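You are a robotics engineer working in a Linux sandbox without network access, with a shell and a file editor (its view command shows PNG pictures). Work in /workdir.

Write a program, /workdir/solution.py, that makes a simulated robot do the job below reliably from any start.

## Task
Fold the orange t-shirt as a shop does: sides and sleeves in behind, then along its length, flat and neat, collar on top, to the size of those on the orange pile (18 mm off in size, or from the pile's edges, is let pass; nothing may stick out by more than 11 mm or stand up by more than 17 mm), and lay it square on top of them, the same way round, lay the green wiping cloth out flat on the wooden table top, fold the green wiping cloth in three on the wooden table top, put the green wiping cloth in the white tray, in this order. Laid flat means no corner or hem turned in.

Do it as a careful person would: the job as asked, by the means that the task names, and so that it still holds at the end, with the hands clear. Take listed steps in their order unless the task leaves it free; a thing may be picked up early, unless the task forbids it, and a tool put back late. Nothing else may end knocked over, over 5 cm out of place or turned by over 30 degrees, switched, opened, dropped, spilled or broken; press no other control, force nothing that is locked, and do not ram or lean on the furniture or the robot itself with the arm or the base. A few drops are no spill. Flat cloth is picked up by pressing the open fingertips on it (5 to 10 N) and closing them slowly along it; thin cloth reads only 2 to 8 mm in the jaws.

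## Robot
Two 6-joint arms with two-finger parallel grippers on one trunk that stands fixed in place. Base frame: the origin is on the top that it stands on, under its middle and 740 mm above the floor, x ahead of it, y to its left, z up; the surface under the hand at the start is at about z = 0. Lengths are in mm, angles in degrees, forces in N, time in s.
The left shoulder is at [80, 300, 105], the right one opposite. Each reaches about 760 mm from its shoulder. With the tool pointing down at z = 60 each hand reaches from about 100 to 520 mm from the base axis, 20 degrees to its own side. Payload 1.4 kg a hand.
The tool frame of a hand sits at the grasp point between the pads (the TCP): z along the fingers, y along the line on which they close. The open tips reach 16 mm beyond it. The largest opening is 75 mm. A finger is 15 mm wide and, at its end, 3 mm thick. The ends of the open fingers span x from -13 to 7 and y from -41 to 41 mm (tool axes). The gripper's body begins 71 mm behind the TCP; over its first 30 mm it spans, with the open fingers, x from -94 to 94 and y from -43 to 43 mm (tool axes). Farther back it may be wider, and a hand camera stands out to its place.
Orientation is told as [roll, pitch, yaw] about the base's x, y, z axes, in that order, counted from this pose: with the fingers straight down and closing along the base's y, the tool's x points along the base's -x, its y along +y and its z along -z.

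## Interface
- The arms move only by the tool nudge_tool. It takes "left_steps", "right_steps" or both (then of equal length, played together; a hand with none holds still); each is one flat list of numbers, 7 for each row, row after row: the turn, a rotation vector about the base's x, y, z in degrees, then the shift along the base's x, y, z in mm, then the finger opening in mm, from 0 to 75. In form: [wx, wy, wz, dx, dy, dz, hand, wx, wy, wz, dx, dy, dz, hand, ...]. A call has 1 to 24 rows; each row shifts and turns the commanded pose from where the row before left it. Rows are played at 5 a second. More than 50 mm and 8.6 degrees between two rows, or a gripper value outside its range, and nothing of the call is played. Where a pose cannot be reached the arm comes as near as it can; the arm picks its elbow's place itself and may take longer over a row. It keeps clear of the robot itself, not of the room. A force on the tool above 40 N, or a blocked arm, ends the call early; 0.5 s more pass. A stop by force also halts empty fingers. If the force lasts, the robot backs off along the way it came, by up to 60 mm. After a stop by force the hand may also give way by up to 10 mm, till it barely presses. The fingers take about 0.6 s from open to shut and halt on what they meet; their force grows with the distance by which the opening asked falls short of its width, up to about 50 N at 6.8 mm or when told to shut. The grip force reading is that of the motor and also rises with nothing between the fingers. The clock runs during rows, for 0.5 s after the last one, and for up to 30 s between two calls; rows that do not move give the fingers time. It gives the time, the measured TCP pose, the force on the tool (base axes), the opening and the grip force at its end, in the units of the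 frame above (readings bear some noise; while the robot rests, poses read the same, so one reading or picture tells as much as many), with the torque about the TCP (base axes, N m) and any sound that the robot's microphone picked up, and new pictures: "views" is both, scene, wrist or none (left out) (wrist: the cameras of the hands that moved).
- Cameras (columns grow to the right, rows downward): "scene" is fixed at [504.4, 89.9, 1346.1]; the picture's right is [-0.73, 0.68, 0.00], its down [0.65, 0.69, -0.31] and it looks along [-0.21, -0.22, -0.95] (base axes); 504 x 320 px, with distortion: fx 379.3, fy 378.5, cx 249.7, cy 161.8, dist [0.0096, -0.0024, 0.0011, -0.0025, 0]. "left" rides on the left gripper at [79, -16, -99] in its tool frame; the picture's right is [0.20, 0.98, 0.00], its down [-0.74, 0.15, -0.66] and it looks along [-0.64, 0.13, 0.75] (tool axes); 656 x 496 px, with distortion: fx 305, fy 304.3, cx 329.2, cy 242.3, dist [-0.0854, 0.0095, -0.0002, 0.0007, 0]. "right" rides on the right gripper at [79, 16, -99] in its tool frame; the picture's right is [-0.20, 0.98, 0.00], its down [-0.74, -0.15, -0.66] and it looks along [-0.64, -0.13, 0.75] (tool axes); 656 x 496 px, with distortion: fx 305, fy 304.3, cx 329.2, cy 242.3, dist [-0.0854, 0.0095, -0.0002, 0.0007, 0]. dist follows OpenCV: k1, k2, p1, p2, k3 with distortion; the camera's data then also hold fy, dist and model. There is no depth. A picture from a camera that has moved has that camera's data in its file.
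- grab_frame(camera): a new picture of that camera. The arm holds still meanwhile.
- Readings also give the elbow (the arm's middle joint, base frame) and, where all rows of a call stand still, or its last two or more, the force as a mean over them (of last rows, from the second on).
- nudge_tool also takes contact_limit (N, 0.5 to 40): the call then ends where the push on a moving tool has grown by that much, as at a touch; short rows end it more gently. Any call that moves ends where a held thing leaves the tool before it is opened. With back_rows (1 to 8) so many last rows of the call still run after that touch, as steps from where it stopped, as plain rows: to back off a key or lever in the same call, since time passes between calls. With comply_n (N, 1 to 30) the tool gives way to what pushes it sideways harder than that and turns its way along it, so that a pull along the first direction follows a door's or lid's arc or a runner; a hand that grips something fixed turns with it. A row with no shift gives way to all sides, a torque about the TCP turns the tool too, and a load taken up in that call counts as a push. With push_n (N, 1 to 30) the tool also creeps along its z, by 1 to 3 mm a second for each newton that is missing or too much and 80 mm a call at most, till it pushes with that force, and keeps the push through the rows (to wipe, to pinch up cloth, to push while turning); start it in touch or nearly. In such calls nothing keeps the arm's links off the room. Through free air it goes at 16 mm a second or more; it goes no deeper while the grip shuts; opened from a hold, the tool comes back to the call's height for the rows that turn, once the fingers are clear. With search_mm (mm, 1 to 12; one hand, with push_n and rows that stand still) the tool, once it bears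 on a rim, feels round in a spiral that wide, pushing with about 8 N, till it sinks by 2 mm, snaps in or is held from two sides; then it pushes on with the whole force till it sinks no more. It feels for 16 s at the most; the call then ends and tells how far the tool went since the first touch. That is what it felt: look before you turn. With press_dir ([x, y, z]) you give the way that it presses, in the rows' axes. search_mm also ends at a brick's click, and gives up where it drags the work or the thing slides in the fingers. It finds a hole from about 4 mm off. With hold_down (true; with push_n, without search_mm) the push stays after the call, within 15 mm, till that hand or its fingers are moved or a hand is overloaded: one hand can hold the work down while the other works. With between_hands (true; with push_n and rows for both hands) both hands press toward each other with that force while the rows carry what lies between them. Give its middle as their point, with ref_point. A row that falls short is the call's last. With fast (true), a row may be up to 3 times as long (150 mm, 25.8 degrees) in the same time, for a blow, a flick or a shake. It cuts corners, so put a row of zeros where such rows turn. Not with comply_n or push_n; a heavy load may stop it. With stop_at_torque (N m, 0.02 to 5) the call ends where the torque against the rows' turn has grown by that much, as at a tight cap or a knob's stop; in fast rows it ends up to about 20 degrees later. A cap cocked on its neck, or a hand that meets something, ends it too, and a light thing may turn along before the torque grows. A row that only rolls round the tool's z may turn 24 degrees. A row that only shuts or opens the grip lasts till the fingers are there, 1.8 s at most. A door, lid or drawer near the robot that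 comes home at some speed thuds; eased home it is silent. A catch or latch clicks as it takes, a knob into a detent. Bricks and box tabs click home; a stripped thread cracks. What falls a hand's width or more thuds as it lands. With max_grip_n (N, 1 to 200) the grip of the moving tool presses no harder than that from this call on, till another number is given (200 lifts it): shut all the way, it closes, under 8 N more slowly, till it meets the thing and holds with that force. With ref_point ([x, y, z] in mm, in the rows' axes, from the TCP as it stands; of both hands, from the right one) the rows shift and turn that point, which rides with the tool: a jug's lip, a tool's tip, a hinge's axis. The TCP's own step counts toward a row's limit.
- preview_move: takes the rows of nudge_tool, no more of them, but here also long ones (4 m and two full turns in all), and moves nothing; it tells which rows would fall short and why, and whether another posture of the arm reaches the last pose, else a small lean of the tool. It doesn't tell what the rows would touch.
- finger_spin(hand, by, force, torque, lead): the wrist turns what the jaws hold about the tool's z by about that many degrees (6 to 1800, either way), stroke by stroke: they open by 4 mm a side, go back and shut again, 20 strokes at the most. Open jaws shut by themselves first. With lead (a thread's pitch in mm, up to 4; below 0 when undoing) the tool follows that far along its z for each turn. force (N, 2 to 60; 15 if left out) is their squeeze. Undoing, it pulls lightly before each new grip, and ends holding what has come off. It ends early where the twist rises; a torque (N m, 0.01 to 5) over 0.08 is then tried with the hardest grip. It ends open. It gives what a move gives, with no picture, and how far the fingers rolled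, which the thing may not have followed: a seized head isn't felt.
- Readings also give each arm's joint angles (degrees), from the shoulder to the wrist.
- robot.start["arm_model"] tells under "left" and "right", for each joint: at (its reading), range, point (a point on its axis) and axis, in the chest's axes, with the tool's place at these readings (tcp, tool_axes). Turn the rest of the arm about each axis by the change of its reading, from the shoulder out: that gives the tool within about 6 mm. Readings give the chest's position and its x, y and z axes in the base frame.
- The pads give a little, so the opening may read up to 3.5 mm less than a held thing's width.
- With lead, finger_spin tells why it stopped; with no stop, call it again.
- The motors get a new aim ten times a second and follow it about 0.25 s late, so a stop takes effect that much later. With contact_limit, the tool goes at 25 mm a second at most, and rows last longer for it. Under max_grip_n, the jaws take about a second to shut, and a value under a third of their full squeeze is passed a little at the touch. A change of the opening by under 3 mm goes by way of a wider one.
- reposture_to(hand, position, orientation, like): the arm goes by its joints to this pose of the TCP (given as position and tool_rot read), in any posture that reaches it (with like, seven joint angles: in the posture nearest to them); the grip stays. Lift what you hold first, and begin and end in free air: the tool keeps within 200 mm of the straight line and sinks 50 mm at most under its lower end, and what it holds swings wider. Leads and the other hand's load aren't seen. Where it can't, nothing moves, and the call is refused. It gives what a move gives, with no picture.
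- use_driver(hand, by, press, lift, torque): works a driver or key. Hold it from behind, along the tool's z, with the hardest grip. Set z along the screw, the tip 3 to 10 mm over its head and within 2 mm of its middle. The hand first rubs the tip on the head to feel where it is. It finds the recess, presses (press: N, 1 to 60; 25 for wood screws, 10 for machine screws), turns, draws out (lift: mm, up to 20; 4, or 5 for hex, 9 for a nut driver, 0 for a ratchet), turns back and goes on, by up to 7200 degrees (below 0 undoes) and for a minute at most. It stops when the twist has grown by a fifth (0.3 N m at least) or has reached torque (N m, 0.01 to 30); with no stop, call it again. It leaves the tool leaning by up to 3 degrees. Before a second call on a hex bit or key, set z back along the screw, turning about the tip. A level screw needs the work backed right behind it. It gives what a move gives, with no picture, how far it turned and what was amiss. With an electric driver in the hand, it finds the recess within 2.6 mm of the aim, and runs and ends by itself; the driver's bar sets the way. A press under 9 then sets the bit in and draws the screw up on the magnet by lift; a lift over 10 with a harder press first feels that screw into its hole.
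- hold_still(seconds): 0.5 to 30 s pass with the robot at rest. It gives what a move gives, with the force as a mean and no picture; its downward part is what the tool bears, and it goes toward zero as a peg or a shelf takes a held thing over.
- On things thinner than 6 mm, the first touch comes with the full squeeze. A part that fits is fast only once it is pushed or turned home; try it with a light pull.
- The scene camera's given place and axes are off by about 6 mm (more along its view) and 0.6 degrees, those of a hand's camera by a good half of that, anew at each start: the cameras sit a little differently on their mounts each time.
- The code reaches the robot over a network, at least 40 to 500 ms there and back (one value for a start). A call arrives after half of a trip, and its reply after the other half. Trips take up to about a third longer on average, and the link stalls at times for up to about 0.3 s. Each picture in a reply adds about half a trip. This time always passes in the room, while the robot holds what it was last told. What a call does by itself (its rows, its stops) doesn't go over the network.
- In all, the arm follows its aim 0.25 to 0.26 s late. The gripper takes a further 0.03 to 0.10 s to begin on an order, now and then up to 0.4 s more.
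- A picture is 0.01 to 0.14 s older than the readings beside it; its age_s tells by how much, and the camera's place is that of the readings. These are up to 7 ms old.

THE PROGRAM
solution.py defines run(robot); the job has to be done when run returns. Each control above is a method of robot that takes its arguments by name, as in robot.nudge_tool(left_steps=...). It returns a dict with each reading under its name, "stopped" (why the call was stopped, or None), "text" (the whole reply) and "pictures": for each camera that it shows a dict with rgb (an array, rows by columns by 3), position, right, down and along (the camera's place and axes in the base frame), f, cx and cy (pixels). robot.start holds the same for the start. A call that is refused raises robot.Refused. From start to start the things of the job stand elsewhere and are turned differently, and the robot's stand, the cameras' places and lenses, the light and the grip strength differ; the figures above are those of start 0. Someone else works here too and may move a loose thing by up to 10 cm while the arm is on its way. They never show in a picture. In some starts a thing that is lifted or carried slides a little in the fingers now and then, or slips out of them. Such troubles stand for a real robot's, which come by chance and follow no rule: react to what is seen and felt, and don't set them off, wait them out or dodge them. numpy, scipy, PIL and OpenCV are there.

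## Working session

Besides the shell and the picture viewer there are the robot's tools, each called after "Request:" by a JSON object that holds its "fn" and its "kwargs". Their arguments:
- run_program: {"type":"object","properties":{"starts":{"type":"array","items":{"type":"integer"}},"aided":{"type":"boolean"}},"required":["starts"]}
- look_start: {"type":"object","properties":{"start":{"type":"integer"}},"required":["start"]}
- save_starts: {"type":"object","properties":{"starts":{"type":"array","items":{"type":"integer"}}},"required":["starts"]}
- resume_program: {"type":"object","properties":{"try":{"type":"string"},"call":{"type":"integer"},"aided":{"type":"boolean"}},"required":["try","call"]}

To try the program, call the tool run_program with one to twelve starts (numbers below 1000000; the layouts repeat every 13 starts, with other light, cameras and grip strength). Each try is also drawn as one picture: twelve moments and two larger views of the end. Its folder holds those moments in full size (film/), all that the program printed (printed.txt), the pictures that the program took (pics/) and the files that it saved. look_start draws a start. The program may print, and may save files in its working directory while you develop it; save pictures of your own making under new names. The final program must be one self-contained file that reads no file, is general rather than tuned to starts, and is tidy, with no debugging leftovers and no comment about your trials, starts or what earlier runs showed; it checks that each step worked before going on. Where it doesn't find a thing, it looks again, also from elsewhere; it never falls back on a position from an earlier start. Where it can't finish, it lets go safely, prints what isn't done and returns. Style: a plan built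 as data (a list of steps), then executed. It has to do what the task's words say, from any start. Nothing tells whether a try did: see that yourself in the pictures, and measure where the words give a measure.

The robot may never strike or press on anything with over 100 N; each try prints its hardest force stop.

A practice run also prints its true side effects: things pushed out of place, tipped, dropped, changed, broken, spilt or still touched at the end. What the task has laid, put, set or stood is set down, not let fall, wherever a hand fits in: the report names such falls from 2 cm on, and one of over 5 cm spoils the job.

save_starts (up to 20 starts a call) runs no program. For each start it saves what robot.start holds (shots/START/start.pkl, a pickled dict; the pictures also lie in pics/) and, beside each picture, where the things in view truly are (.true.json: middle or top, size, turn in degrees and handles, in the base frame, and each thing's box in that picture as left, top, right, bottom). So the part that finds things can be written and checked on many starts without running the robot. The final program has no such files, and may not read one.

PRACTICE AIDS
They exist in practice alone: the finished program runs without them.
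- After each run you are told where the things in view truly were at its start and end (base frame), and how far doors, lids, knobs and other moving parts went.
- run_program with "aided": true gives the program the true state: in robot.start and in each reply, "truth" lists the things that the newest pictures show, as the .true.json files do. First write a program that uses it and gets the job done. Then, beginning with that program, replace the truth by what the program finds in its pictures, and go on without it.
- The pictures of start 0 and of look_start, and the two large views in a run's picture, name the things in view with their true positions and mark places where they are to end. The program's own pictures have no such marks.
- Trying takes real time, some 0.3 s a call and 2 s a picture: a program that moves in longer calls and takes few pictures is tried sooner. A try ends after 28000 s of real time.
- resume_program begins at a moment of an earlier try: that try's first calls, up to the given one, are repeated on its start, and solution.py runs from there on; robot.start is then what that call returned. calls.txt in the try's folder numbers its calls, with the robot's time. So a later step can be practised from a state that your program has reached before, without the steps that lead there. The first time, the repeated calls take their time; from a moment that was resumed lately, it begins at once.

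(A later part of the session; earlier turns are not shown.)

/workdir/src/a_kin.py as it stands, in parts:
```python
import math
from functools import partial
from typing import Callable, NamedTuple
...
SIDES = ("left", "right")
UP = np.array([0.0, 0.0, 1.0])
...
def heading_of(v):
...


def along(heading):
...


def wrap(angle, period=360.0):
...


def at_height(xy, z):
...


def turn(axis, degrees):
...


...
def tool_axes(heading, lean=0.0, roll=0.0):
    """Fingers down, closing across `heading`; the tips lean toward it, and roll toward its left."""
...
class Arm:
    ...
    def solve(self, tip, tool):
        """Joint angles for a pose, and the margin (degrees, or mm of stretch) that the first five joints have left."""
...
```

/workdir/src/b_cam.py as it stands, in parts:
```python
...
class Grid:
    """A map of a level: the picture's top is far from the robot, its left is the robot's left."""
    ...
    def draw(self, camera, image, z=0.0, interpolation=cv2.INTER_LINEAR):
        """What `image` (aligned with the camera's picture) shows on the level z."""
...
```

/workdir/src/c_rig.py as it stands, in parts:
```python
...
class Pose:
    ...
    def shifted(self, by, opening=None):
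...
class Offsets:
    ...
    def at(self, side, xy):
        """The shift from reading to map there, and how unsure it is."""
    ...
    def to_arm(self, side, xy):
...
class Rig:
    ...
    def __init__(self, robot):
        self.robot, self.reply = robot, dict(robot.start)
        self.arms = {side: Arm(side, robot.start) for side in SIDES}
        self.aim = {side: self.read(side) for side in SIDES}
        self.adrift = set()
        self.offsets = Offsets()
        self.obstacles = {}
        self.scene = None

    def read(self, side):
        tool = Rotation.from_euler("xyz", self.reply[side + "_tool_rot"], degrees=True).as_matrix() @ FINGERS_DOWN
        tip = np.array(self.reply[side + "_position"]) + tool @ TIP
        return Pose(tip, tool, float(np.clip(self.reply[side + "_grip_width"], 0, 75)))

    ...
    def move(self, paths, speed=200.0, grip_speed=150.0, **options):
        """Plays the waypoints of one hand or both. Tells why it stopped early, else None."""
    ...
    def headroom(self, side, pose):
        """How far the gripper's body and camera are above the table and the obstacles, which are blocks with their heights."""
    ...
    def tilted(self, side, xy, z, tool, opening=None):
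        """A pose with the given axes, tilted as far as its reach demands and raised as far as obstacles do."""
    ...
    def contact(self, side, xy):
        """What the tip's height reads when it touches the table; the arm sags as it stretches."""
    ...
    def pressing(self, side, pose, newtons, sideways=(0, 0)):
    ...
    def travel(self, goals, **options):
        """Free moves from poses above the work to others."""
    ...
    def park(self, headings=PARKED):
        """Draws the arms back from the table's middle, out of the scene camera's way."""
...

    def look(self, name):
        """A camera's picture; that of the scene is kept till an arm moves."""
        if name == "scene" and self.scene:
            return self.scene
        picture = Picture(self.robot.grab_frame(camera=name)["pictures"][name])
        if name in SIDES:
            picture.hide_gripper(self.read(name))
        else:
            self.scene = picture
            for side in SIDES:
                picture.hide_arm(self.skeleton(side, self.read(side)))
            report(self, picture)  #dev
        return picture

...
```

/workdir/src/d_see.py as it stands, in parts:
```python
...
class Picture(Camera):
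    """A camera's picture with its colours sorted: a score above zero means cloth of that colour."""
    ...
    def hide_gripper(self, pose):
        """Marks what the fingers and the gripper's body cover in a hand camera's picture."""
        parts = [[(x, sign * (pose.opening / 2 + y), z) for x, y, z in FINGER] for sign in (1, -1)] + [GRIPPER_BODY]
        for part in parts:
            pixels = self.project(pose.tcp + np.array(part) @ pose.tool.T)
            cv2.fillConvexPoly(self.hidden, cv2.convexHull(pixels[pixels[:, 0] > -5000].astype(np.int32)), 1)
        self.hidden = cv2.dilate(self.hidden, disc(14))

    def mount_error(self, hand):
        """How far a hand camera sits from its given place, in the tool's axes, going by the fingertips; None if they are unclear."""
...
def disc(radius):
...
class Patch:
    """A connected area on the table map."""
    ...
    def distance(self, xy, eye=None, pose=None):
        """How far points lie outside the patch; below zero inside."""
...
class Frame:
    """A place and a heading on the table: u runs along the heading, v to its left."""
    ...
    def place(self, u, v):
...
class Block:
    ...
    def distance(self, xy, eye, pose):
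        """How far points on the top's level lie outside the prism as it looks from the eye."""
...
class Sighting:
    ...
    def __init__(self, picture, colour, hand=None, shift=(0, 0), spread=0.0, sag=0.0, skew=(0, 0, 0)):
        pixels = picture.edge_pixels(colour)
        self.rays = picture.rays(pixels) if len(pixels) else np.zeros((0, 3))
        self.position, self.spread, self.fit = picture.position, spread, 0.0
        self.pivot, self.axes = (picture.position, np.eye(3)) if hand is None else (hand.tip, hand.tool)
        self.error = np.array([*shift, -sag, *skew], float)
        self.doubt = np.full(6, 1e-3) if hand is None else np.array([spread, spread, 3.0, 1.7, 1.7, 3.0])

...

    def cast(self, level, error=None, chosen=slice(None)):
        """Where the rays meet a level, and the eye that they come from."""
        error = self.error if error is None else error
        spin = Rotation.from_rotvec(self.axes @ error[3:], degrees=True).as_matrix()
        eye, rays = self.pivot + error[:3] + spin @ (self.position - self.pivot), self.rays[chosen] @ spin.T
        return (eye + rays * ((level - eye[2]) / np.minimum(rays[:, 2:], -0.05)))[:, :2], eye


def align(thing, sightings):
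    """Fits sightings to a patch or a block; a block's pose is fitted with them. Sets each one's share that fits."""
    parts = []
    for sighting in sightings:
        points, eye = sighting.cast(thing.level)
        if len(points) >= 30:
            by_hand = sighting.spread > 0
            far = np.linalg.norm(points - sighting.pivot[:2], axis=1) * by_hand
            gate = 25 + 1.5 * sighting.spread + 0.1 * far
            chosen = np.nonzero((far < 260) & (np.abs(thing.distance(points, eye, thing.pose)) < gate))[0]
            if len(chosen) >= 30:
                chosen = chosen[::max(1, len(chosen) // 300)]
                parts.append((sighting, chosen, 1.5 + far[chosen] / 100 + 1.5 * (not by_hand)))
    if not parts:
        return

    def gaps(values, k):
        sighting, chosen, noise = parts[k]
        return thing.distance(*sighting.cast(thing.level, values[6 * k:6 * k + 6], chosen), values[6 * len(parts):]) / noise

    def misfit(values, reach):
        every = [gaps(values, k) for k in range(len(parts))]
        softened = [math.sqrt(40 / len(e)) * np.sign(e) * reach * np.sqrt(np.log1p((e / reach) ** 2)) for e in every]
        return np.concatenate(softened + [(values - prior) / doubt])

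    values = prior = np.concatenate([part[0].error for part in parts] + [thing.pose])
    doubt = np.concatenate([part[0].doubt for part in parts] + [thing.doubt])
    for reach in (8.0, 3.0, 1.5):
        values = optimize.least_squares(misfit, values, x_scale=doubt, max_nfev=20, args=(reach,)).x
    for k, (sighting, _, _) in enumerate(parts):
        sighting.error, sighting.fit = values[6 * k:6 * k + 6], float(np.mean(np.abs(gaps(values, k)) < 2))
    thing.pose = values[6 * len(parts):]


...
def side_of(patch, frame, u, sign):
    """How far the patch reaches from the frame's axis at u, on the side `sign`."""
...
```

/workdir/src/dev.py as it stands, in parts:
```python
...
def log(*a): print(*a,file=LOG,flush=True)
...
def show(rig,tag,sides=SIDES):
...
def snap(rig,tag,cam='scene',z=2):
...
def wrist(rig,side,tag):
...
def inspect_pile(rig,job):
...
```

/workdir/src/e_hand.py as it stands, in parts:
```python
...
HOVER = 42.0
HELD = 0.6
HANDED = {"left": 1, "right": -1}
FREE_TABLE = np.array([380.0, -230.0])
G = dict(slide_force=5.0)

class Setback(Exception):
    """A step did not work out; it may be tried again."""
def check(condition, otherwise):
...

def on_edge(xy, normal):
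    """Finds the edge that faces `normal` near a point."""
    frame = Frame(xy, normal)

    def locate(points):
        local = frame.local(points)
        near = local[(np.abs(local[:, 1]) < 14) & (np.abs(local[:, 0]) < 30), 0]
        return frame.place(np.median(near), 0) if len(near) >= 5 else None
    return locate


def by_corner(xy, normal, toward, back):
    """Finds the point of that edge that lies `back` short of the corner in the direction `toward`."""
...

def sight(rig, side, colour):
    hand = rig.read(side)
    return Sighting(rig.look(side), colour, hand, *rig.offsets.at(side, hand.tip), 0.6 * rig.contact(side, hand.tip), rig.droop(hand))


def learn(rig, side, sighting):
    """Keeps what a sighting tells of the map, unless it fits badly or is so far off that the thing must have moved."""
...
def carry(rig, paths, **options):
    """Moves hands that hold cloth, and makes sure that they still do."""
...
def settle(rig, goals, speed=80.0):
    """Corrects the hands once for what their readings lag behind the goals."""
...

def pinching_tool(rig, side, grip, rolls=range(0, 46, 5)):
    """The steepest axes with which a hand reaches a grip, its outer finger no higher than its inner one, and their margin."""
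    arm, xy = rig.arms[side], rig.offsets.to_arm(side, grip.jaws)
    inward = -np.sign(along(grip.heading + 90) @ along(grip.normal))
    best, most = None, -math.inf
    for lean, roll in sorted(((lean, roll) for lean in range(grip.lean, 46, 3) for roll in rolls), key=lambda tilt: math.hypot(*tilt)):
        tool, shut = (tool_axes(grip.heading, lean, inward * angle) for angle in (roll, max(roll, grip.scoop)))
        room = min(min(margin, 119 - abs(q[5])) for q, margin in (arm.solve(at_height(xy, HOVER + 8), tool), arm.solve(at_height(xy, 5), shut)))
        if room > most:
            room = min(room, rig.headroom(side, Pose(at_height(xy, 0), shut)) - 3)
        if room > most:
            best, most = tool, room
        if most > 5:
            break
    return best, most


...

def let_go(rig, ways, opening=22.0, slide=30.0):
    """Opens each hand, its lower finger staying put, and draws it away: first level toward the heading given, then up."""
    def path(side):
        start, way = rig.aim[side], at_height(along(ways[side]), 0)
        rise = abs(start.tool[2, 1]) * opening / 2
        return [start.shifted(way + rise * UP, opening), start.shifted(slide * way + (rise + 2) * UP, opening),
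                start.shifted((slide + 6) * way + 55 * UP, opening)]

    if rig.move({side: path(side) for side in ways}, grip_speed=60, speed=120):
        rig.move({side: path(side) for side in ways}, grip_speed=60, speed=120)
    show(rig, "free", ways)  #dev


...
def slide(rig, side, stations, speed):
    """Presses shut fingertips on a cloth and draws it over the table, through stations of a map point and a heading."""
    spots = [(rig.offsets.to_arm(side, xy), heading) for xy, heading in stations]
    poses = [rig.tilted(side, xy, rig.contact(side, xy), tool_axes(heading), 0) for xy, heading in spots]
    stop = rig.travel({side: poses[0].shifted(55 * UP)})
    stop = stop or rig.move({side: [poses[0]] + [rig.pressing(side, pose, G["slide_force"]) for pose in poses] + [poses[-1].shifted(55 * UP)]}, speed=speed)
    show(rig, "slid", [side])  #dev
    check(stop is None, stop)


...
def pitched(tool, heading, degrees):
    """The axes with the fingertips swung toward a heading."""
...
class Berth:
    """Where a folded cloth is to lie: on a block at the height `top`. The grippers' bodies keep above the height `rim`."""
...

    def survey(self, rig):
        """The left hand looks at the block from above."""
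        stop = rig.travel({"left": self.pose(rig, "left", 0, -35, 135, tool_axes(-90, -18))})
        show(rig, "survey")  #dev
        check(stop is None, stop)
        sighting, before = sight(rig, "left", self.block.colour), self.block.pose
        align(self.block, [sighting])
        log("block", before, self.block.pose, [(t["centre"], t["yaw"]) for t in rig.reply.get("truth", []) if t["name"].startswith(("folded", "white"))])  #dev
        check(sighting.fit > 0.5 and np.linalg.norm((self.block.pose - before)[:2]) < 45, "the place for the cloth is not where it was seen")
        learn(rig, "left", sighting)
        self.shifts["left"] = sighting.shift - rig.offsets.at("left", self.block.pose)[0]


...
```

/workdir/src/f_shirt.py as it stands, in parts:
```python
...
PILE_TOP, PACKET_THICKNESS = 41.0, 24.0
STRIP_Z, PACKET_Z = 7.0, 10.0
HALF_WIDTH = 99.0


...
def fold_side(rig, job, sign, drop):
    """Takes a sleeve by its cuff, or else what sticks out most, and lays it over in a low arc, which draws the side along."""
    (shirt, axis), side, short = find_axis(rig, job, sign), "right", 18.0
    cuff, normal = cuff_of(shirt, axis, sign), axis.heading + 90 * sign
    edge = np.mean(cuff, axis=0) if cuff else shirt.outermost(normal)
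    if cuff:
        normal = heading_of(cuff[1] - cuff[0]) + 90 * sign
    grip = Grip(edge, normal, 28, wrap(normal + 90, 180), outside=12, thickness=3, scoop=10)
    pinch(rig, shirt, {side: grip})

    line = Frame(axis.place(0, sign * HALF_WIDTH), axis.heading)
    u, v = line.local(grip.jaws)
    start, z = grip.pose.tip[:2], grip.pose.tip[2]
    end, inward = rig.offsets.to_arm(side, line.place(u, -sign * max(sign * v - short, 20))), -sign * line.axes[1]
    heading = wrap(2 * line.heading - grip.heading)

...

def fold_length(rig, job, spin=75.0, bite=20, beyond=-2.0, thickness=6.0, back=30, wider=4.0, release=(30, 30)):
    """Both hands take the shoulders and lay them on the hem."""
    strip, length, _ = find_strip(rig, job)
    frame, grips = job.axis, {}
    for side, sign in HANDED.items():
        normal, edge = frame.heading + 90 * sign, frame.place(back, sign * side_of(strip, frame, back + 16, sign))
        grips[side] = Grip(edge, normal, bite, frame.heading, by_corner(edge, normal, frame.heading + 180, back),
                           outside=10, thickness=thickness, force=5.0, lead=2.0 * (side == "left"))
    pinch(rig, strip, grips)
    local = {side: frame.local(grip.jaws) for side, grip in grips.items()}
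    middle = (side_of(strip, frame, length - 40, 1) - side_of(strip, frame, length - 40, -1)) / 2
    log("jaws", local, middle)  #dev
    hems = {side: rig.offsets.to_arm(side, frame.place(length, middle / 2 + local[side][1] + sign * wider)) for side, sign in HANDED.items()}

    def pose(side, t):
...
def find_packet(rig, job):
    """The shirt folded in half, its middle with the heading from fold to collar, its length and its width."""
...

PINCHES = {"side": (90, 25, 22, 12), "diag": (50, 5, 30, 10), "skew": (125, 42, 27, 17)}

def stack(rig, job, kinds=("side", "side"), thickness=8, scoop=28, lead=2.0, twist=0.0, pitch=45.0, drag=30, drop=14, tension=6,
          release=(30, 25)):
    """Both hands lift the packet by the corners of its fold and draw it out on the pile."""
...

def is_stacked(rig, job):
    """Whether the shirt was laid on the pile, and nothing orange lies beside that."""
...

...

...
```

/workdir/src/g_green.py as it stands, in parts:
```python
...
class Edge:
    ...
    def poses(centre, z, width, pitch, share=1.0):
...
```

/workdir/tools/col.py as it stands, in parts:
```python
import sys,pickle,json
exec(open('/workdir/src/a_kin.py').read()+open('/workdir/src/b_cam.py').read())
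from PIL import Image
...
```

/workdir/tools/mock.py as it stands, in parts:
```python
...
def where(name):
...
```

View /workdir/v/a.png

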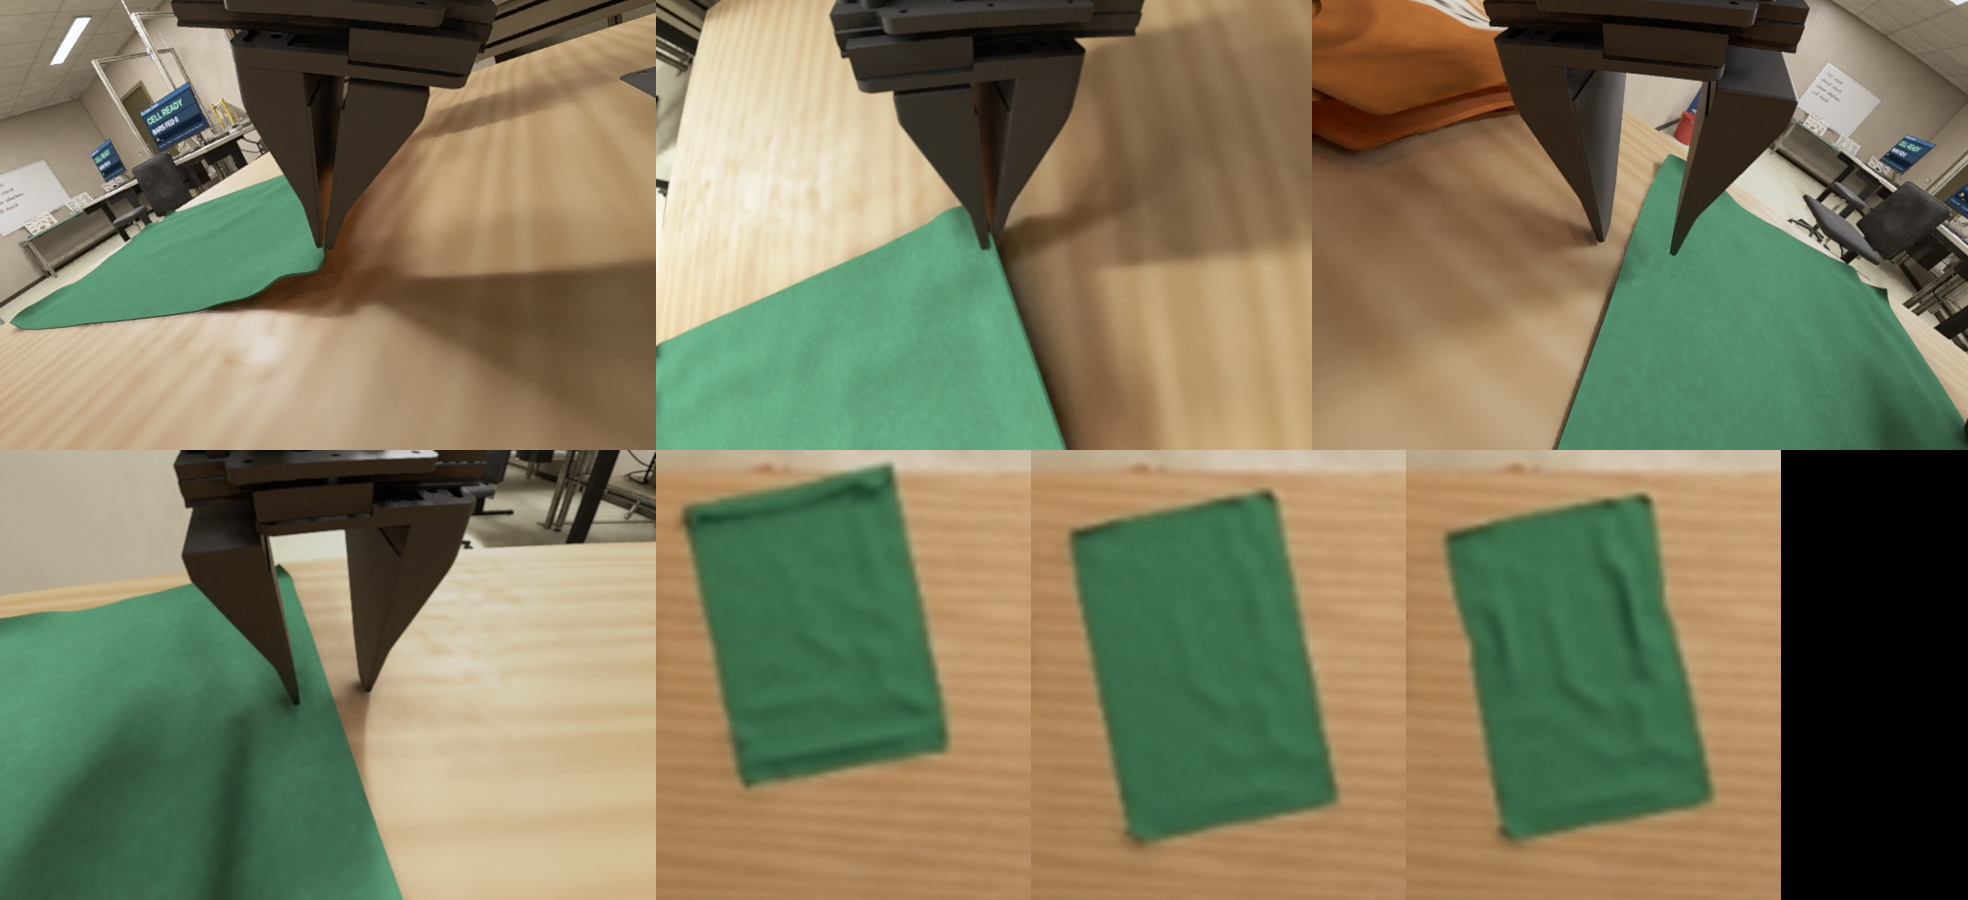

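```bash
cd /workdir && cp -r src old/src_020b && python3 - <<'E'
import re
def sub(f,a,b,n=1):
    t=open(f).read(); assert t.count(a)>=1,(f,a); open(f,'w').write(t.replace(a,b) if n==0 else t.replace(a,b,n))
# ---- rig
f='src/c_rig.py'
sub(f,'''        self.scene = None

    def read''','''        self.scene = None
        self.mounts = {side: [] for side in SIDES}
        for side in SIDES:
            self.calibrate(side, Picture(robot.start["pictures"][side]))

    def read''')
sub(f,'''    def look(self, name):''','''    def calibrate(self, side, picture):
        """Corrects a hand camera's place by what its pictures so far show of the open fingers."""
        hand, errors = self.read(side), self.mounts[side]
        error = picture.mount_error(hand) if hand.opening > 20 and len(errors) < 9 else None
        if error is not None:
            errors.append(error)
        if errors:
            picture.position = picture.position + hand.tool @ np.median(errors, axis=0)

    def look(self, name):''')
sub(f,'''        if name in SIDES:
            picture.hide_gripper''','''        if name in SIDES:
            self.calibrate(name, picture)
            picture.hide_gripper''')
# ---- seeing
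f='src/d_see.py'
sub(f,'self.hidden = cv2.dilate(self.hidden, disc(14))','self.hidden = cv2.dilate(self.hidden, disc(9))')
sub(f,'''        self.position, self.spread, self.fit = picture.position, spread, 0.0
''','''        self.picture, self.position, self.spread, self.fit = picture, picture.position, spread, 0.0
''')
sub(f,'''    def cast(self, level, error=None, chosen=slice(None)):
        """Where the rays meet a level, and the eye that they come from."""
        error = self.error if error is None else error
        spin = Rotation.from_rotvec(self.axes @ error[3:], degrees=True).as_matrix()
        eye, rays = self.pivot + error[:3] + spin @ (self.position - self.pivot), self.rays[chosen] @ spin.T
        return (eye + rays * ((level - eye[2]) / np.minimum(rays[:, 2:], -0.05)))[:, :2], eye


def align(thing, sightings):
    """Fits sightings to a patch or a block; a block's pose is fitted with them. Sets each one's share that fits."""
''','''    def corrected(self, error):
        """The camera's place with that error, and by how much it is turned."""
        spin = Rotation.from_rotvec(self.axes @ error[3:], degrees=True).as_matrix()
        return self.pivot + error[:3] + spin @ (self.position - self.pivot), spin

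    def cast(self, level, error=None, chosen=slice(None)):
        """Where the rays meet a level, and the eye that they come from."""
        eye, spin = self.corrected(self.error if error is None else error)
        rays = self.rays[chosen] @ spin.T
        return (eye + rays * ((level - eye[2]) / np.minimum(rays[:, 2:], -0.05)))[:, :2], eye

    def close_up(self, patch, xy):
        """A patch as this sighting shows it round a point; what is out of its view stays as it was."""
        grid, camera = Grid(xy[0] + np.array([-100, 100]), xy[1] + np.array([-100, 100]), 1.5), copy.copy(self.picture)
        camera.position, spin = self.corrected(self.error)
        camera.axes = spin @ camera.axes
        seen = grid.draw(camera, 1 - camera.hidden, patch.level, cv2.INTER_NEAREST) > 0
        mask = np.where(seen, grid.draw(camera, camera.score[patch.colour], patch.level) > 0,
                        patch.distance(grid.points()).reshape(grid.shape) < 0)
        return Patch(mask, patch.colour, patch.level, grid) if mask.sum() > 100 else None


def align(thing, sightings, within=260.0, doubt=None):
    """Fits sightings to a patch or a block, as far as they lie `within` reach of their hands. Sets each one's share that fits.

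    A block's pose is fitted with them, as far as the doubt about it goes.
    """
''')
sub(f,'(far < 260)','(far < within)')
sub(f,'doubt = np.concatenate([part[0].doubt for part in parts] + [thing.doubt])','doubt = np.concatenate([part[0].doubt for part in parts] + [thing.doubt if doubt is None else doubt])')
sub('src/a_kin.py','import math\n','import copy\nimport math\n')

# ---- handling
f='src/e_hand.py'; t=open(f).read()
a=t.index('def on_edge('); b=t.index('def sight(')
t=t[:a]+'''def edge_near(points, xy, normal):
    """The point next to xy on the edge that faces `normal`; None if the points show no edge there."""
    frame = Frame(xy, normal)
    local = frame.local(points)
    near = local[(np.abs(local[:, 1]) < 14) & (np.abs(local[:, 0]) < 30), 0]
    return frame.place(np.median(near), 0) if len(near) >= 5 else None


class Touch(NamedTuple):
    """How to pinch a kind of cloth.

    The outer finger starts `outside` the edge. The hand rolls, by up to `scoop` degrees, so that the inner finger is `thickness`
    above the outer one; it starts lower than that by `pin`. It presses down with `force`, and inward with `lead` against the
    outer finger's friction. A good hold reads `least` or more.
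    """

    outside: float
    thickness: float
    scoop: float
    pin: float = 0.0
    force: float = 6.0
    lead: float = 0.0
    least: float = HELD


class Grip:
    """A pinch: the inner finger rests `bite` inside an edge point, and the outer one comes to it against `normal`."""

    def __init__(self, edge, normal, bite, heading, touch):
        self.edge, self.normal, self.bite, self.heading, self.touch = np.array(edge), normal, bite, heading, touch
        self.planned, self.view, self.within = self.edge, np.zeros(2), 260.0
        self.pose = self.shift = None

    @property
    def span(self):
        return min(self.bite + self.touch.outside, 74)

    @property
    def jaws(self):
        """Where the jaws meet, on the map."""
        return self.edge - self.bite * along(self.normal)

    def deepen(self):
        self.bite += 4

    def locate(self, sighting, patch):
        """The edge point as a close look shows it, if it does."""
        return edge_near(sighting.cast(patch.level)[0], self.edge, self.normal)


class SideGrip(Grip):
    """A grip on the edge of an oblong that lies on that hand's side; the hand is turned by `skew` from the oblong's heading."""

    def __init__(self, patch, frame, u, side, bite, touch, skew=0.0):
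        sign = HANDED[side]
        self.outward = frame.heading + 90 * sign
        super().__init__(frame.place(u, sign * side_of(patch, frame, u, sign)), self.outward + skew, bite, frame.heading + skew, touch)

    def locate(self, sighting, patch):
        return edge_near(sighting.cast(patch.level)[0], self.edge, self.outward)


class CornerGrip(SideGrip):
    """A side grip that lies `back` from the oblong's near end, which is at u; the hand looks at it from nearer that end."""

    def __init__(self, patch, frame, u, side, back, bite, touch, skew=0.0):
        super().__init__(patch, frame, u + max(back, 45), side, bite, touch, skew)
        self.ahead, self.back = frame.axes[0], back
        self.planned = self.edge = self.edge - max(45 - back, 0) * self.ahead
        self.view, self.within = -max(back - 25, 0) * self.ahead, 160.0

    def locate(self, sighting, patch):
        points = sighting.cast(patch.level)[0]
        edge = edge_near(points, self.edge + 12 * self.ahead, self.outward)
        if edge is None:
            return None
        end = edge_near(points, edge - 24 * along(self.outward) - (self.back + 12) * self.ahead, heading_of(-self.ahead))
        return edge + (-12 if end is None else (end - edge) @ self.ahead + self.back) * self.ahead


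class TipGrip(Grip):
    """A grip on a tip that points toward `pointing`: the inner finger rests as near it as leaves `margin` of cloth all round."""

    def __init__(self, patch, xy, pointing, normal, heading, touch, margin):
        super().__init__(xy, normal, 0.0, heading, touch)
        self.tip, self.pointing, self.margin = xy, pointing, margin
        self.edge = self.place_on(patch)

    def deepen(self):
        self.margin += 3

    def place_on(self, patch):
        near = patch.points[np.linalg.norm(patch.points - self.tip + 20 * along(self.pointing), axis=1) < 55]
        if len(near) < 30:
            return None
        depth = -patch.distance(near)
        near = near[depth >= min(self.margin, depth.max() - 1)]
        reach = near @ along(self.pointing) - 0.3 * np.abs((near - self.tip) @ along(self.pointing + 90))
        spot, steps = near[reach > reach.max() - 1.5].mean(axis=0), np.arange(12.0, 61)
        self.bite = steps[np.argmax((patch.distance(spot + np.outer(steps, along(self.normal))) > 0) | (steps == 60))]
        return spot + self.bite * along(self.normal)

    def locate(self, sighting, patch):
        seen = sighting.close_up(patch, self.tip)
        return seen and self.place_on(seen)


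'''+t[b:]
a=t.index('def pinching_tool('); b=t.index('def let_go(')
t=t[:a]+'''def pinching_tilt(rig, side, grip):
    """The least lean and roll with which a hand reaches a grip, and their margin. For thin cloth it does not roll."""
    arm, xy = rig.arms[side], rig.offsets.to_arm(side, grip.jaws)
    rolls = range(0, 46, 5) if grip.touch.scoop >= 10 else [0]
    best, most = None, -math.inf
    for lean, roll in sorted(((lean, roll) for lean in range(0, 52, 3) for roll in rolls), key=lambda tilt: math.hypot(*tilt)):
        tool, shut = (rolled(grip, lean, angle) for angle in (roll - 4 * (grip.touch.pin > 0), max(roll, grip.touch.scoop)))
        room = min(min(margin, 119 - abs(q[5])) for q, margin in (arm.solve(at_height(xy, HOVER + 8), tool), arm.solve(at_height(xy, 5), shut)))
        if room > most:
            room = min(room, rig.headroom(side, Pose(at_height(xy, 0), shut)) - 3)
        if room > most:
            best, most = (lean, roll), room
        if most > 5:
            break
    return best, most


def rolled(grip, lean, roll):
    """The hand's axes for a grip, rolled so that the inner finger rises."""
    return tool_axes(grip.heading, lean, -np.sign(along(grip.heading + 90) @ along(grip.normal)) * roll)


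def pinch(rig, patch, grips, sure=True):
    """Takes hold of a cloth with one hand or both; a hand that catches too little tries again, deeper and rolled otherwise."""
    for thicker in (-1.5, 3, -1.5, None):
        close_on(rig, patch, grips, sure)
        grips = {side: grip for side, grip in grips.items() if rig.read(side).opening < (grip.touch.least if thicker else HELD)}
        if not grips:
            return
        log("MISS", list(grips))  #dev
        let_go(rig, {side: grip.normal for side, grip in grips.items()}, 22, 8)
        for grip in grips.values():
            grip.deepen()
            grip.touch = grip.touch._replace(thickness=grip.touch.thickness + (thicker or 0))
    raise Setback("the fingers shut on nothing")


def close_on(rig, patch, grips, sure):
    """Looks at each grip's place from close by, presses and shuts the fingers there, and leaves that pose in the grip."""
    for side, grip in grips.items():
        grip.shift = rig.offsets.at(side, grip.jaws)[0]
        shuffle(grip, patch)  #dev
    tilts = {side: pinching_tilt(rig, side, grip)[0] for side, grip in grips.items()}

    def pose(side, share=0.0, height=0.0):
        grip, (lean, least) = grips[side], tilts[side]
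        opening, rise = grip.span * (1 - share), grip.touch.thickness - grip.touch.pin * max(1 - share / 0.45, 0)
        roll = min(math.degrees(math.asin(np.clip(rise / max(opening, 1), -0.15, 1))), grip.touch.scoop)
        tool = rolled(grip, lean, max(roll, least) if least else roll)
        xy = grip.jaws - grip.shift + opening / 2 * np.linalg.norm(tool[:2, 1]) * along(grip.normal)
        return Pose(at_height(xy, rig.contact(side, xy) + height + abs(tool[2, 1]) * opening / 2), tool, opening)

    def pressed(side, share, effort=1.0):
        grip = grips[side]
        lead = -grip.touch.lead * min(4 * share, 1) * along(grip.normal)
        return rig.pressing(side, pose(side, share).shifted(-lag[side]), effort * grip.touch.force, lead)

    stop = rig.travel({side: pose(side, 0, HOVER).shifted(at_height(grip.view, 0)) for side, grip in grips.items()})
    show(rig, "above", grips)  #dev
    check(stop is None, stop)
    for side, grip in grips.items():
        sighting = sight(rig, side, patch.colour)
        align(patch, [sighting], grip.within)
        if sure:
            learn(rig, side, sighting)
        edge = grip.locate(sighting, patch)
        log("edge", side, type(grip).__name__, grip.edge, edge, "bite", grip.bite, "head", round(grip.heading), "tilt", tilts[side], "normal", round(grip.normal), "fit", round(sighting.fit, 2), sighting.error, getattr(grip, "kind", ""))  #dev
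        check(edge is not None or sighting.fit > 0.6, "the cloth is not where it was seen")
        grip.edge, grip.shift = grip.edge if edge is None else edge, sighting.shift
    rig.move({side: [pose(side, 0, 28), pose(side, 0, 14)] for side in grips})
    lag = {side: np.clip(rig.read(side).tip - rig.aim[side].tip, -12, 12) * [1, 1, 0] for side in grips}
    shares = {side: np.linspace(0, 1, math.ceil(grip.span / 5) + 1)[1:] for side, grip in grips.items()}
    for _ in range(2):
        stop = rig.move({side: [pressed(side, 0, effort) for effort in (0, 0.15, 0.45, 0.8)] for side in grips})
        show(rig, "press", grips); [wrist(rig, s, "press") for s in grips if SEE]  #dev
        stop = stop or rig.move({side: [pressed(side, share) for share in shares[side]] for side in grips}, speed=400)
        show(rig, "shut", grips); [wrist(rig, s, "shut") for s in grips if SEE]  #dev
        if stop is None:
            break
        rig.move({side: [pose(side, 0, 14).shifted(-lag[side])] for side in grips})
    for side, grip in grips.items():
        grip.pose = pose(side, 1)
    rig.move({side: [grip.pose.shifted(8 * UP)] for side, grip in grips.items()})
    show(rig, "held", grips)  #dev


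'''+t[b:]
t=t.replace('G["slide_force"]','5.0').replace('G = dict(slide_force=5.0)','G = {}  #dev')
a=t.index('    def survey(self, rig):')
t=t[:a]+'''    def survey(self, rig, u, vs):
        """Each hand looks at a corner of the block from just above it."""
        high, low = ({side: self.pose(rig, side, u, v, z, tool_axes(0)).shifted(0, 60) for side, v in zip(SIDES, vs)}
                     for z in (90, self.rim - self.top + 18))
        stop = rig.travel(high) or rig.move({side: [pose] for side, pose in low.items()})
        show(rig, "survey")  #dev
        check(stop is None, stop)
        sightings = {side: sight(rig, side, self.block.colour) for side in SIDES}
        rig.move({side: [pose] for side, pose in high.items()}, speed=400)
        for side, sighting in sightings.items():
            align(self.block, [sighting], 160, np.full(3, 1e-3))
            self.shifts[side] = sighting.shift - rig.offsets.at(side, sighting.pivot)[0]
            log("block", side, self.block.pose, "gp", rig.offsets.at(side, sighting.pivot)[0], sighting.error, round(sighting.fit, 2), [(t["centre"], t["yaw"]) for t in rig.reply.get("truth", []) if t["name"].startswith(("folded", "white"))])  #dev
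        good = [side for side, sighting in sightings.items() if sighting.fit > 0.5]
        check(good, "the place for the cloth is not where it was seen")
        self.shifts = {side: self.shifts[side if side in good else good[0]] for side in SIDES}


def hand_over(rig, grips, frame, length, berth, drag, drop, pitch=0.0, tension=6.0):
    """Lifts a folded cloth by its near end till it hangs, sets its far end on the berth and draws it out from there."""
    local = {side: frame.local(grip.jaws + grip.planned - grip.edge) + [0, tension * HANDED[side]] for side, grip in grips.items()}
    tools = {side: turn(UP, -frame.heading) @ grip.pose.tool for side, grip in grips.items()}
    hang = length / 2 - np.mean([at[0] for at in local.values()])
    log("jaws", local, "hang", round(hang))  #dev

    def lifted(side, share, z):
        start = grips[side].pose
        xy = start.tip[:2] + [0.6 * hang * share ** 2, tension * HANDED[side]] @ frame.axes
        return rig.tilted(side, xy, z, pitched(start.tool, frame.heading, -pitch * min(1.5 * share, 1)), 0)

    def laid(side, ahead, z):
        return berth.pose(rig, side, local[side][0] + ahead, local[side][1], z, pitched(tools[side], 0, -pitch * min(z / 90, 1)))

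    def reached(pose):
        return rig.arms["right"].solve(pose.tip, pose.tool)[1] > 4

    carry(rig, {side: [lifted(side, share, 15 + share * hang) for share in (0.12, 0.3, 0.5, 0.75, 1)]
                + [lifted(side, 1, berth.rim + hang + 25)] for side in grips}, speed=170)
    snap(rig, "hang"); [wrist(rig, s, "hang") for s in grips if SEE]  #dev
    rig.obstacles[berth.block] = berth.rim
    while drag > -20 and not reached(laid("right", hang + drag, hang + 10)):
        drag -= 4
    log("drag", drag)  #dev
    carry(rig, {side: [laid(side, hang + drag - 8, hang + berth.rim - berth.top + 20), laid(side, hang + drag, hang + 10)]
                for side in grips}, speed=170)
    snap(rig, "over", z=berth.top) if SEE else None; [wrist(rig, s, "hang") for s in grips if SEE]  #dev
    path = [*np.linspace((hang + min(drag - 18, -4), hang - 14), (40, drop + 20), 7), (14, drop + 5), (0, drop)]
    carry(rig, {side: [laid(side, ahead, z) for ahead, z in path] for side in grips}, speed=130)
    settle(rig, {side: laid(side, 0, drop) for side in grips})
    snap(rig, "laid", z=berth.top); [wrist(rig, s, "laid") for s in grips if SEE]  #dev


def pat(rig, side, poses, force=7.0):
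    """Presses the fingertips down at each of the poses in turn."""
    stop = rig.travel({side: poses[0].shifted(50 * UP)})
    path = []
    for pose in poses:
        path += [pose.shifted(40 * UP), pose.shifted(10 * UP), pose] + [rig.pressing(side, pose, force * share) for share in (0.3, 0.7, 1, 1)]
        path += [pose.shifted(40 * UP)]
    stop = stop or rig.move({side: path}, speed=300)
    show(rig, "patted", [side])  #dev
    check(stop is None, stop)
'''
open(f,'w').write(t)

# ---- shirt
f='src/f_shirt.py'
sub(f,'HALF_WIDTH = 99.0\n','''HALF_WIDTH = 97.0
CUFF = Touch(outside=12, thickness=3, scoop=10)
SHOULDER = Touch(outside=10, thickness=6, scoop=15, force=5)
PACKET = Touch(outside=12, thickness=9, scoop=28, lead=2, least=2.5)
''')
sub(f,'wrap(normal + 90, 180), outside=12, thickness=3, scoop=10)','wrap(normal + 90, 180), CUFF)')
sub(f,'spin=75.0, bite=20, beyond=-2.0, thickness=6.0, back=30,','spin=75.0, bite=20, beyond=-2.0, back=30,')
sub(f,'''    frame, grips = job.axis, {}
    for side, sign in HANDED.items():
        normal, edge = frame.heading + 90 * sign, frame.place(back, sign * side_of(strip, frame, back + 16, sign))
        grips[side] = Grip(edge, normal, bite, frame.heading, by_corner(edge, normal, frame.heading + 180, back),
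                           outside=10, thickness=thickness, force=5.0, lead=2.0 * (side == "left"))
''','''    frame = job.axis
    grips = {side: CornerGrip(strip, frame, 0, side, back, bite, SHOULDER._replace(lead=2.0 * (side == "left"))) for side in SIDES}
    for grip in grips.values():
        grip.view, grip.within = np.zeros(2), 260.0
''')
t=open(f).read(); a=t.index('PINCHES = '); b=t.index('def is_stacked')
t=t[:a]+'''def stack(rig, job, skews=(10, -30), back=46, bite=25, pitch=0.0, drag=26, drop=14, tension=6, release=(30, 25), pats=False):
    """Both hands lift the packet by its shoulders and hem, and draw it out on the pile."""
    packet, frame, length, width = find_packet(rig, job)
    frame = Frame(frame.origin, frame.heading + 180)
    berth = Berth(job.pile, PILE_TOP, PILE_TOP + PACKET_THICKNESS / 2)
    berth.survey(rig, -95, (100, -75))
    grips = {side: CornerGrip(packet, frame, -length / 2, side, back, bite, PACKET, skew) for side, skew in zip(SIDES, skews)}
    pinch(rig, packet, grips, False)
    hand_over(rig, grips, frame, length, berth, drag, drop, pitch, tension)
    let_go(rig, {side: grip.normal - frame.heading + job.pile.frame.heading for side, grip in grips.items()}, *release)
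    job.stacked, rig.obstacles[job.pile] = True, PILE_TOP + 40
    inspect_pile(rig, job)  #dev
    if pats:
        rig.obstacles[job.pile] = PILE_TOP + 20
        rig.park({"right": -40})
        for spots in (((-70, 85), (-70, -85)), ((100, -70), (100, 0), (100, 70))):
            pat(rig, "left", [berth.pose(rig, "left", u, v, 10, tool_axes(0)).shifted(0, 24) for u, v in spots])
            snap(rig, "patted")  #dev
        rig.obstacles[job.pile] = PILE_TOP + 40
        inspect_pile(rig, job)  #dev


'''+t[b:]
open(f,'w').write(t)
E
cat tools/mock.py | head -80
```

```text
"""kinematic mock: python3 tools/mock.py START ; cloth states are scripted by step name"""
import sys,os,pickle,json,numpy as np,cv2,time
os.makedirs('/tmp/mock',exist_ok=True); os.chdir('/tmp/mock'); os.system('rm -f /tmp/mock/*')
S={}; exec(open('/workdir/solution.py').read(),S); globals().update({k:v for k,v in S.items() if not k.startswith('__')})
n=int(sys.argv[1]); start=pickle.load(open(f'/workdir/shots/{n}/start.pkl','rb')); TT=json.load(open(f'/workdir/shots/{n}/pics/000_scene.true.json'))['things']
T={t['name']:t for t in sorted(TT,key=lambda t:t.get('centre',[0,0,0])[2])}
HALF=np.array([(3,0),(0,30),(-11,60),(1,82),(11,113),(37,170),(88,257),(106,278),(203,222),(197,184),(484,182)],float)
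mir=lambda h:np.vstack([h,h[::-1]*[1,-1]]); put=lambda F,p:F.origin+np.array(p,float)@F.axes
neck=np.array(T['orange t-shirt']['neck'][:2]); F0=Frame(neck,0)
STRIP=np.array([(3,0),(-11,60),(8,100),(484,102)],float); box=lambda a,b:[(-a/2,-b/2),(-a/2,b/2),(a/2,b/2),(a/2,-b/2)]
P=T['folded orange t-shirt']; PF=Frame(P['centre'][:2],P['yaw']-90); W=T['white tray']; WF=Frame(W['centre'][:2],W['yaw'])
gc=np.array(T['green wiping cloth']['centre'][:2])
class World:
    shirt=put(F0,mir(HALF)); green=gc+np.array([(-125,10),(-40,70),(50,60),(85,-35),(20,-105),(-35,-65)]); F=F0; gz=3; sz=3; k=0
w=World()
def render(cam):
    c=Camera(cam); im=np.zeros(c.rgb.shape,np.uint8); im[:]=(170,140,100)
    def poly(p,z,col,z0=None):
        p=np.vstack([np.linspace(a,b,12) for a,b in zip(p,np.roll(p,-1,0))])
        q=c.project(np.column_stack([p,np.full(len(p),z)]))
        if z0 is not None: q=np.vstack([q,c.project(np.column_stack([p,np.full(len(p),z0)]))])
        q=q[q[:,0]>-5000]
        if len(q)>2:
            q=(q*16).astype(np.int32); cv2.fillPoly(im,[cv2.convexHull(q) if z0 is not None else q],col,shift=4)
    poly(put(WF,box(310,180)),25,(190,188,182),0); poly(put(PF,mir(np.array(PILE_OUTLINE,float))),33,(180,90,35),6)
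    if w.shirt is not None: poly(w.shirt,w.sz,(200,112,58))
    poly(w.green,w.gz,(50,110,75)); return dict(cam,rgb=cv2.GaussianBlur(im,(0,0),.7))
class Robot:
    class Refused(Exception): pass
    def __init__(s):
        s.start=start; s.r={k:v for k,v in start.items() if k!='pictures'}; s.r['stopped']=None; s.r['text']=''
        s.arm={d:Arm(d,start) for d in SIDES}; s.tcp={d:np.array(start[d+'_position']) for d in SIDES}; s.w={d:75 for d in SIDES}
        s.R={d:Rotation.from_euler('xyz',start[d+'_tool_rot'],degrees=True).as_matrix()@FINGERS_DOWN for d in SIDES}; s.worst={}
    def slack(s):
        v=s.tcp['left']+s.R['left']@TIP-s.tcp['right']-s.R['right']@TIP; lim=400 if where('open_up') else 205
        return unit(v)*max(np.linalg.norm(v)-lim,0) if where('lay_by_two') and max(s.w.values())<1 and s.tcp['right'][2]>150 else 0
    def out(s):
        for d in SIDES:
            tcp=s.tcp[d].copy(); tcp[2]+=max(0,2-(tcp+s.R[d]@TIP)[2])
            s.r[d+'_position']=tcp+(s.slack() if d=='right' else 0); s.r[d+'_tool_rot']=Rotation.from_matrix(s.R[d]@FINGERS_DOWN).as_euler('xyz',degrees=True); s.r[d+'_grip_width']=max(s.w[d],3.5)
        return dict(s.r)
    def nudge_tool(s,left_steps=None,right_steps=None,fast=False,**kw):
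        st={d:np.reshape(v,(-1,7)) for d,v in (('left',left_steps),('right',right_steps)) if v}; N=len(next(iter(st.values()))); assert N<=24; msg={}
        was=getattr(s,'pin',False)
        for k in range(N):
            for d,t in st.items():
                r=t[k]; f=3 if fast else 1; assert np.linalg.norm(r[:3])<=8.6*f and np.linalg.norm(r[3:6])<=50*f,(d,k,r)
                s.tcp[d]=s.tcp[d]+r[3:6]; s.R[d]=Rotation.from_rotvec(r[:3],degrees=True).as_matrix()@s.R[d]; s.w[d]=r[6]
                p=Pose(s.tcp[d]+s.R[d]@TIP,s.R[d]); q,m=s.arm[d].solve(p.tip,p.tool)
                if m<.5 or abs(q[5])>118: msg['limit'+d]=(q.round(),round(m))
                if clearance(p)<12: msg['low'+d]=round(clearance(p))
                pts=p.tcp+HULL@p.tool.T; ins=(np.abs(PF.local(pts[:,:2]))<[125,110]).all(1)
                if ins.any() and pts[ins,2].min()<(72 if w.shirt is None else 45): msg['pile'+d]=(round(pts[ins,2].min()),p.tip.round().tolist(),PF.local(pts[ins,:2])[np.argmin(pts[ins,2])].round().tolist())
            if pts[:,1].max()>440: msg['wall']=round(pts[:,1].max())
            class G: arms=s.arm
            g=spatial.distance.cdist(*[Rig.skeleton(G,d,Pose(s.tcp[d]+s.R[d]@TIP,s.R[d])) for d in SIDES]).min()
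            if g<118 and g<msg.get('gap',999): msg['gap']=round(g); msg['at']=[(s.tcp[d]+s.R[d]@TIP).round().tolist() for d in SIDES]+[s.R['left'][:,2].round(2).tolist()]
        if msg: S['log']('   !!',msg)
        s.r['clock']+=N*.2+.7
        script(s)
        return s.out()
    def reposture_to(s,**kw): return s.out()
    def grab_frame(s,camera):
        cam=dict(start['pictures'][camera]); r=s.out()
        if camera in SIDES:
            g=1 if camera=='right' else -1; R=s.R[camera]
            cam['position']=r[camera+'_position']+R@[79,16*g,-99]; cam['right']=R@[-0.2028*g,0.9792,0]; cam['down']=R@[-0.7390,-0.1531*g,-0.6561]; cam['along']=R@[-0.6425,-0.1331*g,0.7547]
        r['pictures']={camera:render(cam)}; return r
def where(name):
    f=sys._getframe()
    while f:
        if f.f_code.co_name==name: return f.f_locals
        f=f.f_back
def script(r):
    L=where('fold_side')
    if L and where('carry'): w.shirt=put(F0,np.vstack([STRIP,(HALF if L['sign']>0 else STRIP)[::-1]*[1,-1]]))
    L=where('swing_strip')
    if L: G=L['goal']; w.F=Frame(G.place(11,0),G.heading); w.shirt=put(w.F,mir(STRIP)); w.sz=9
    if where('fold_length') and where('let_go'): w.shirt=put(Frame(w.F.place(365,0),w.F.heading),box(244,212)); w.sz=13
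    if where('turn_round') and where('slide'): w.shirt=put(Frame((452,min(-180,P['centre'][1]-315)),11),box(244,212))
```

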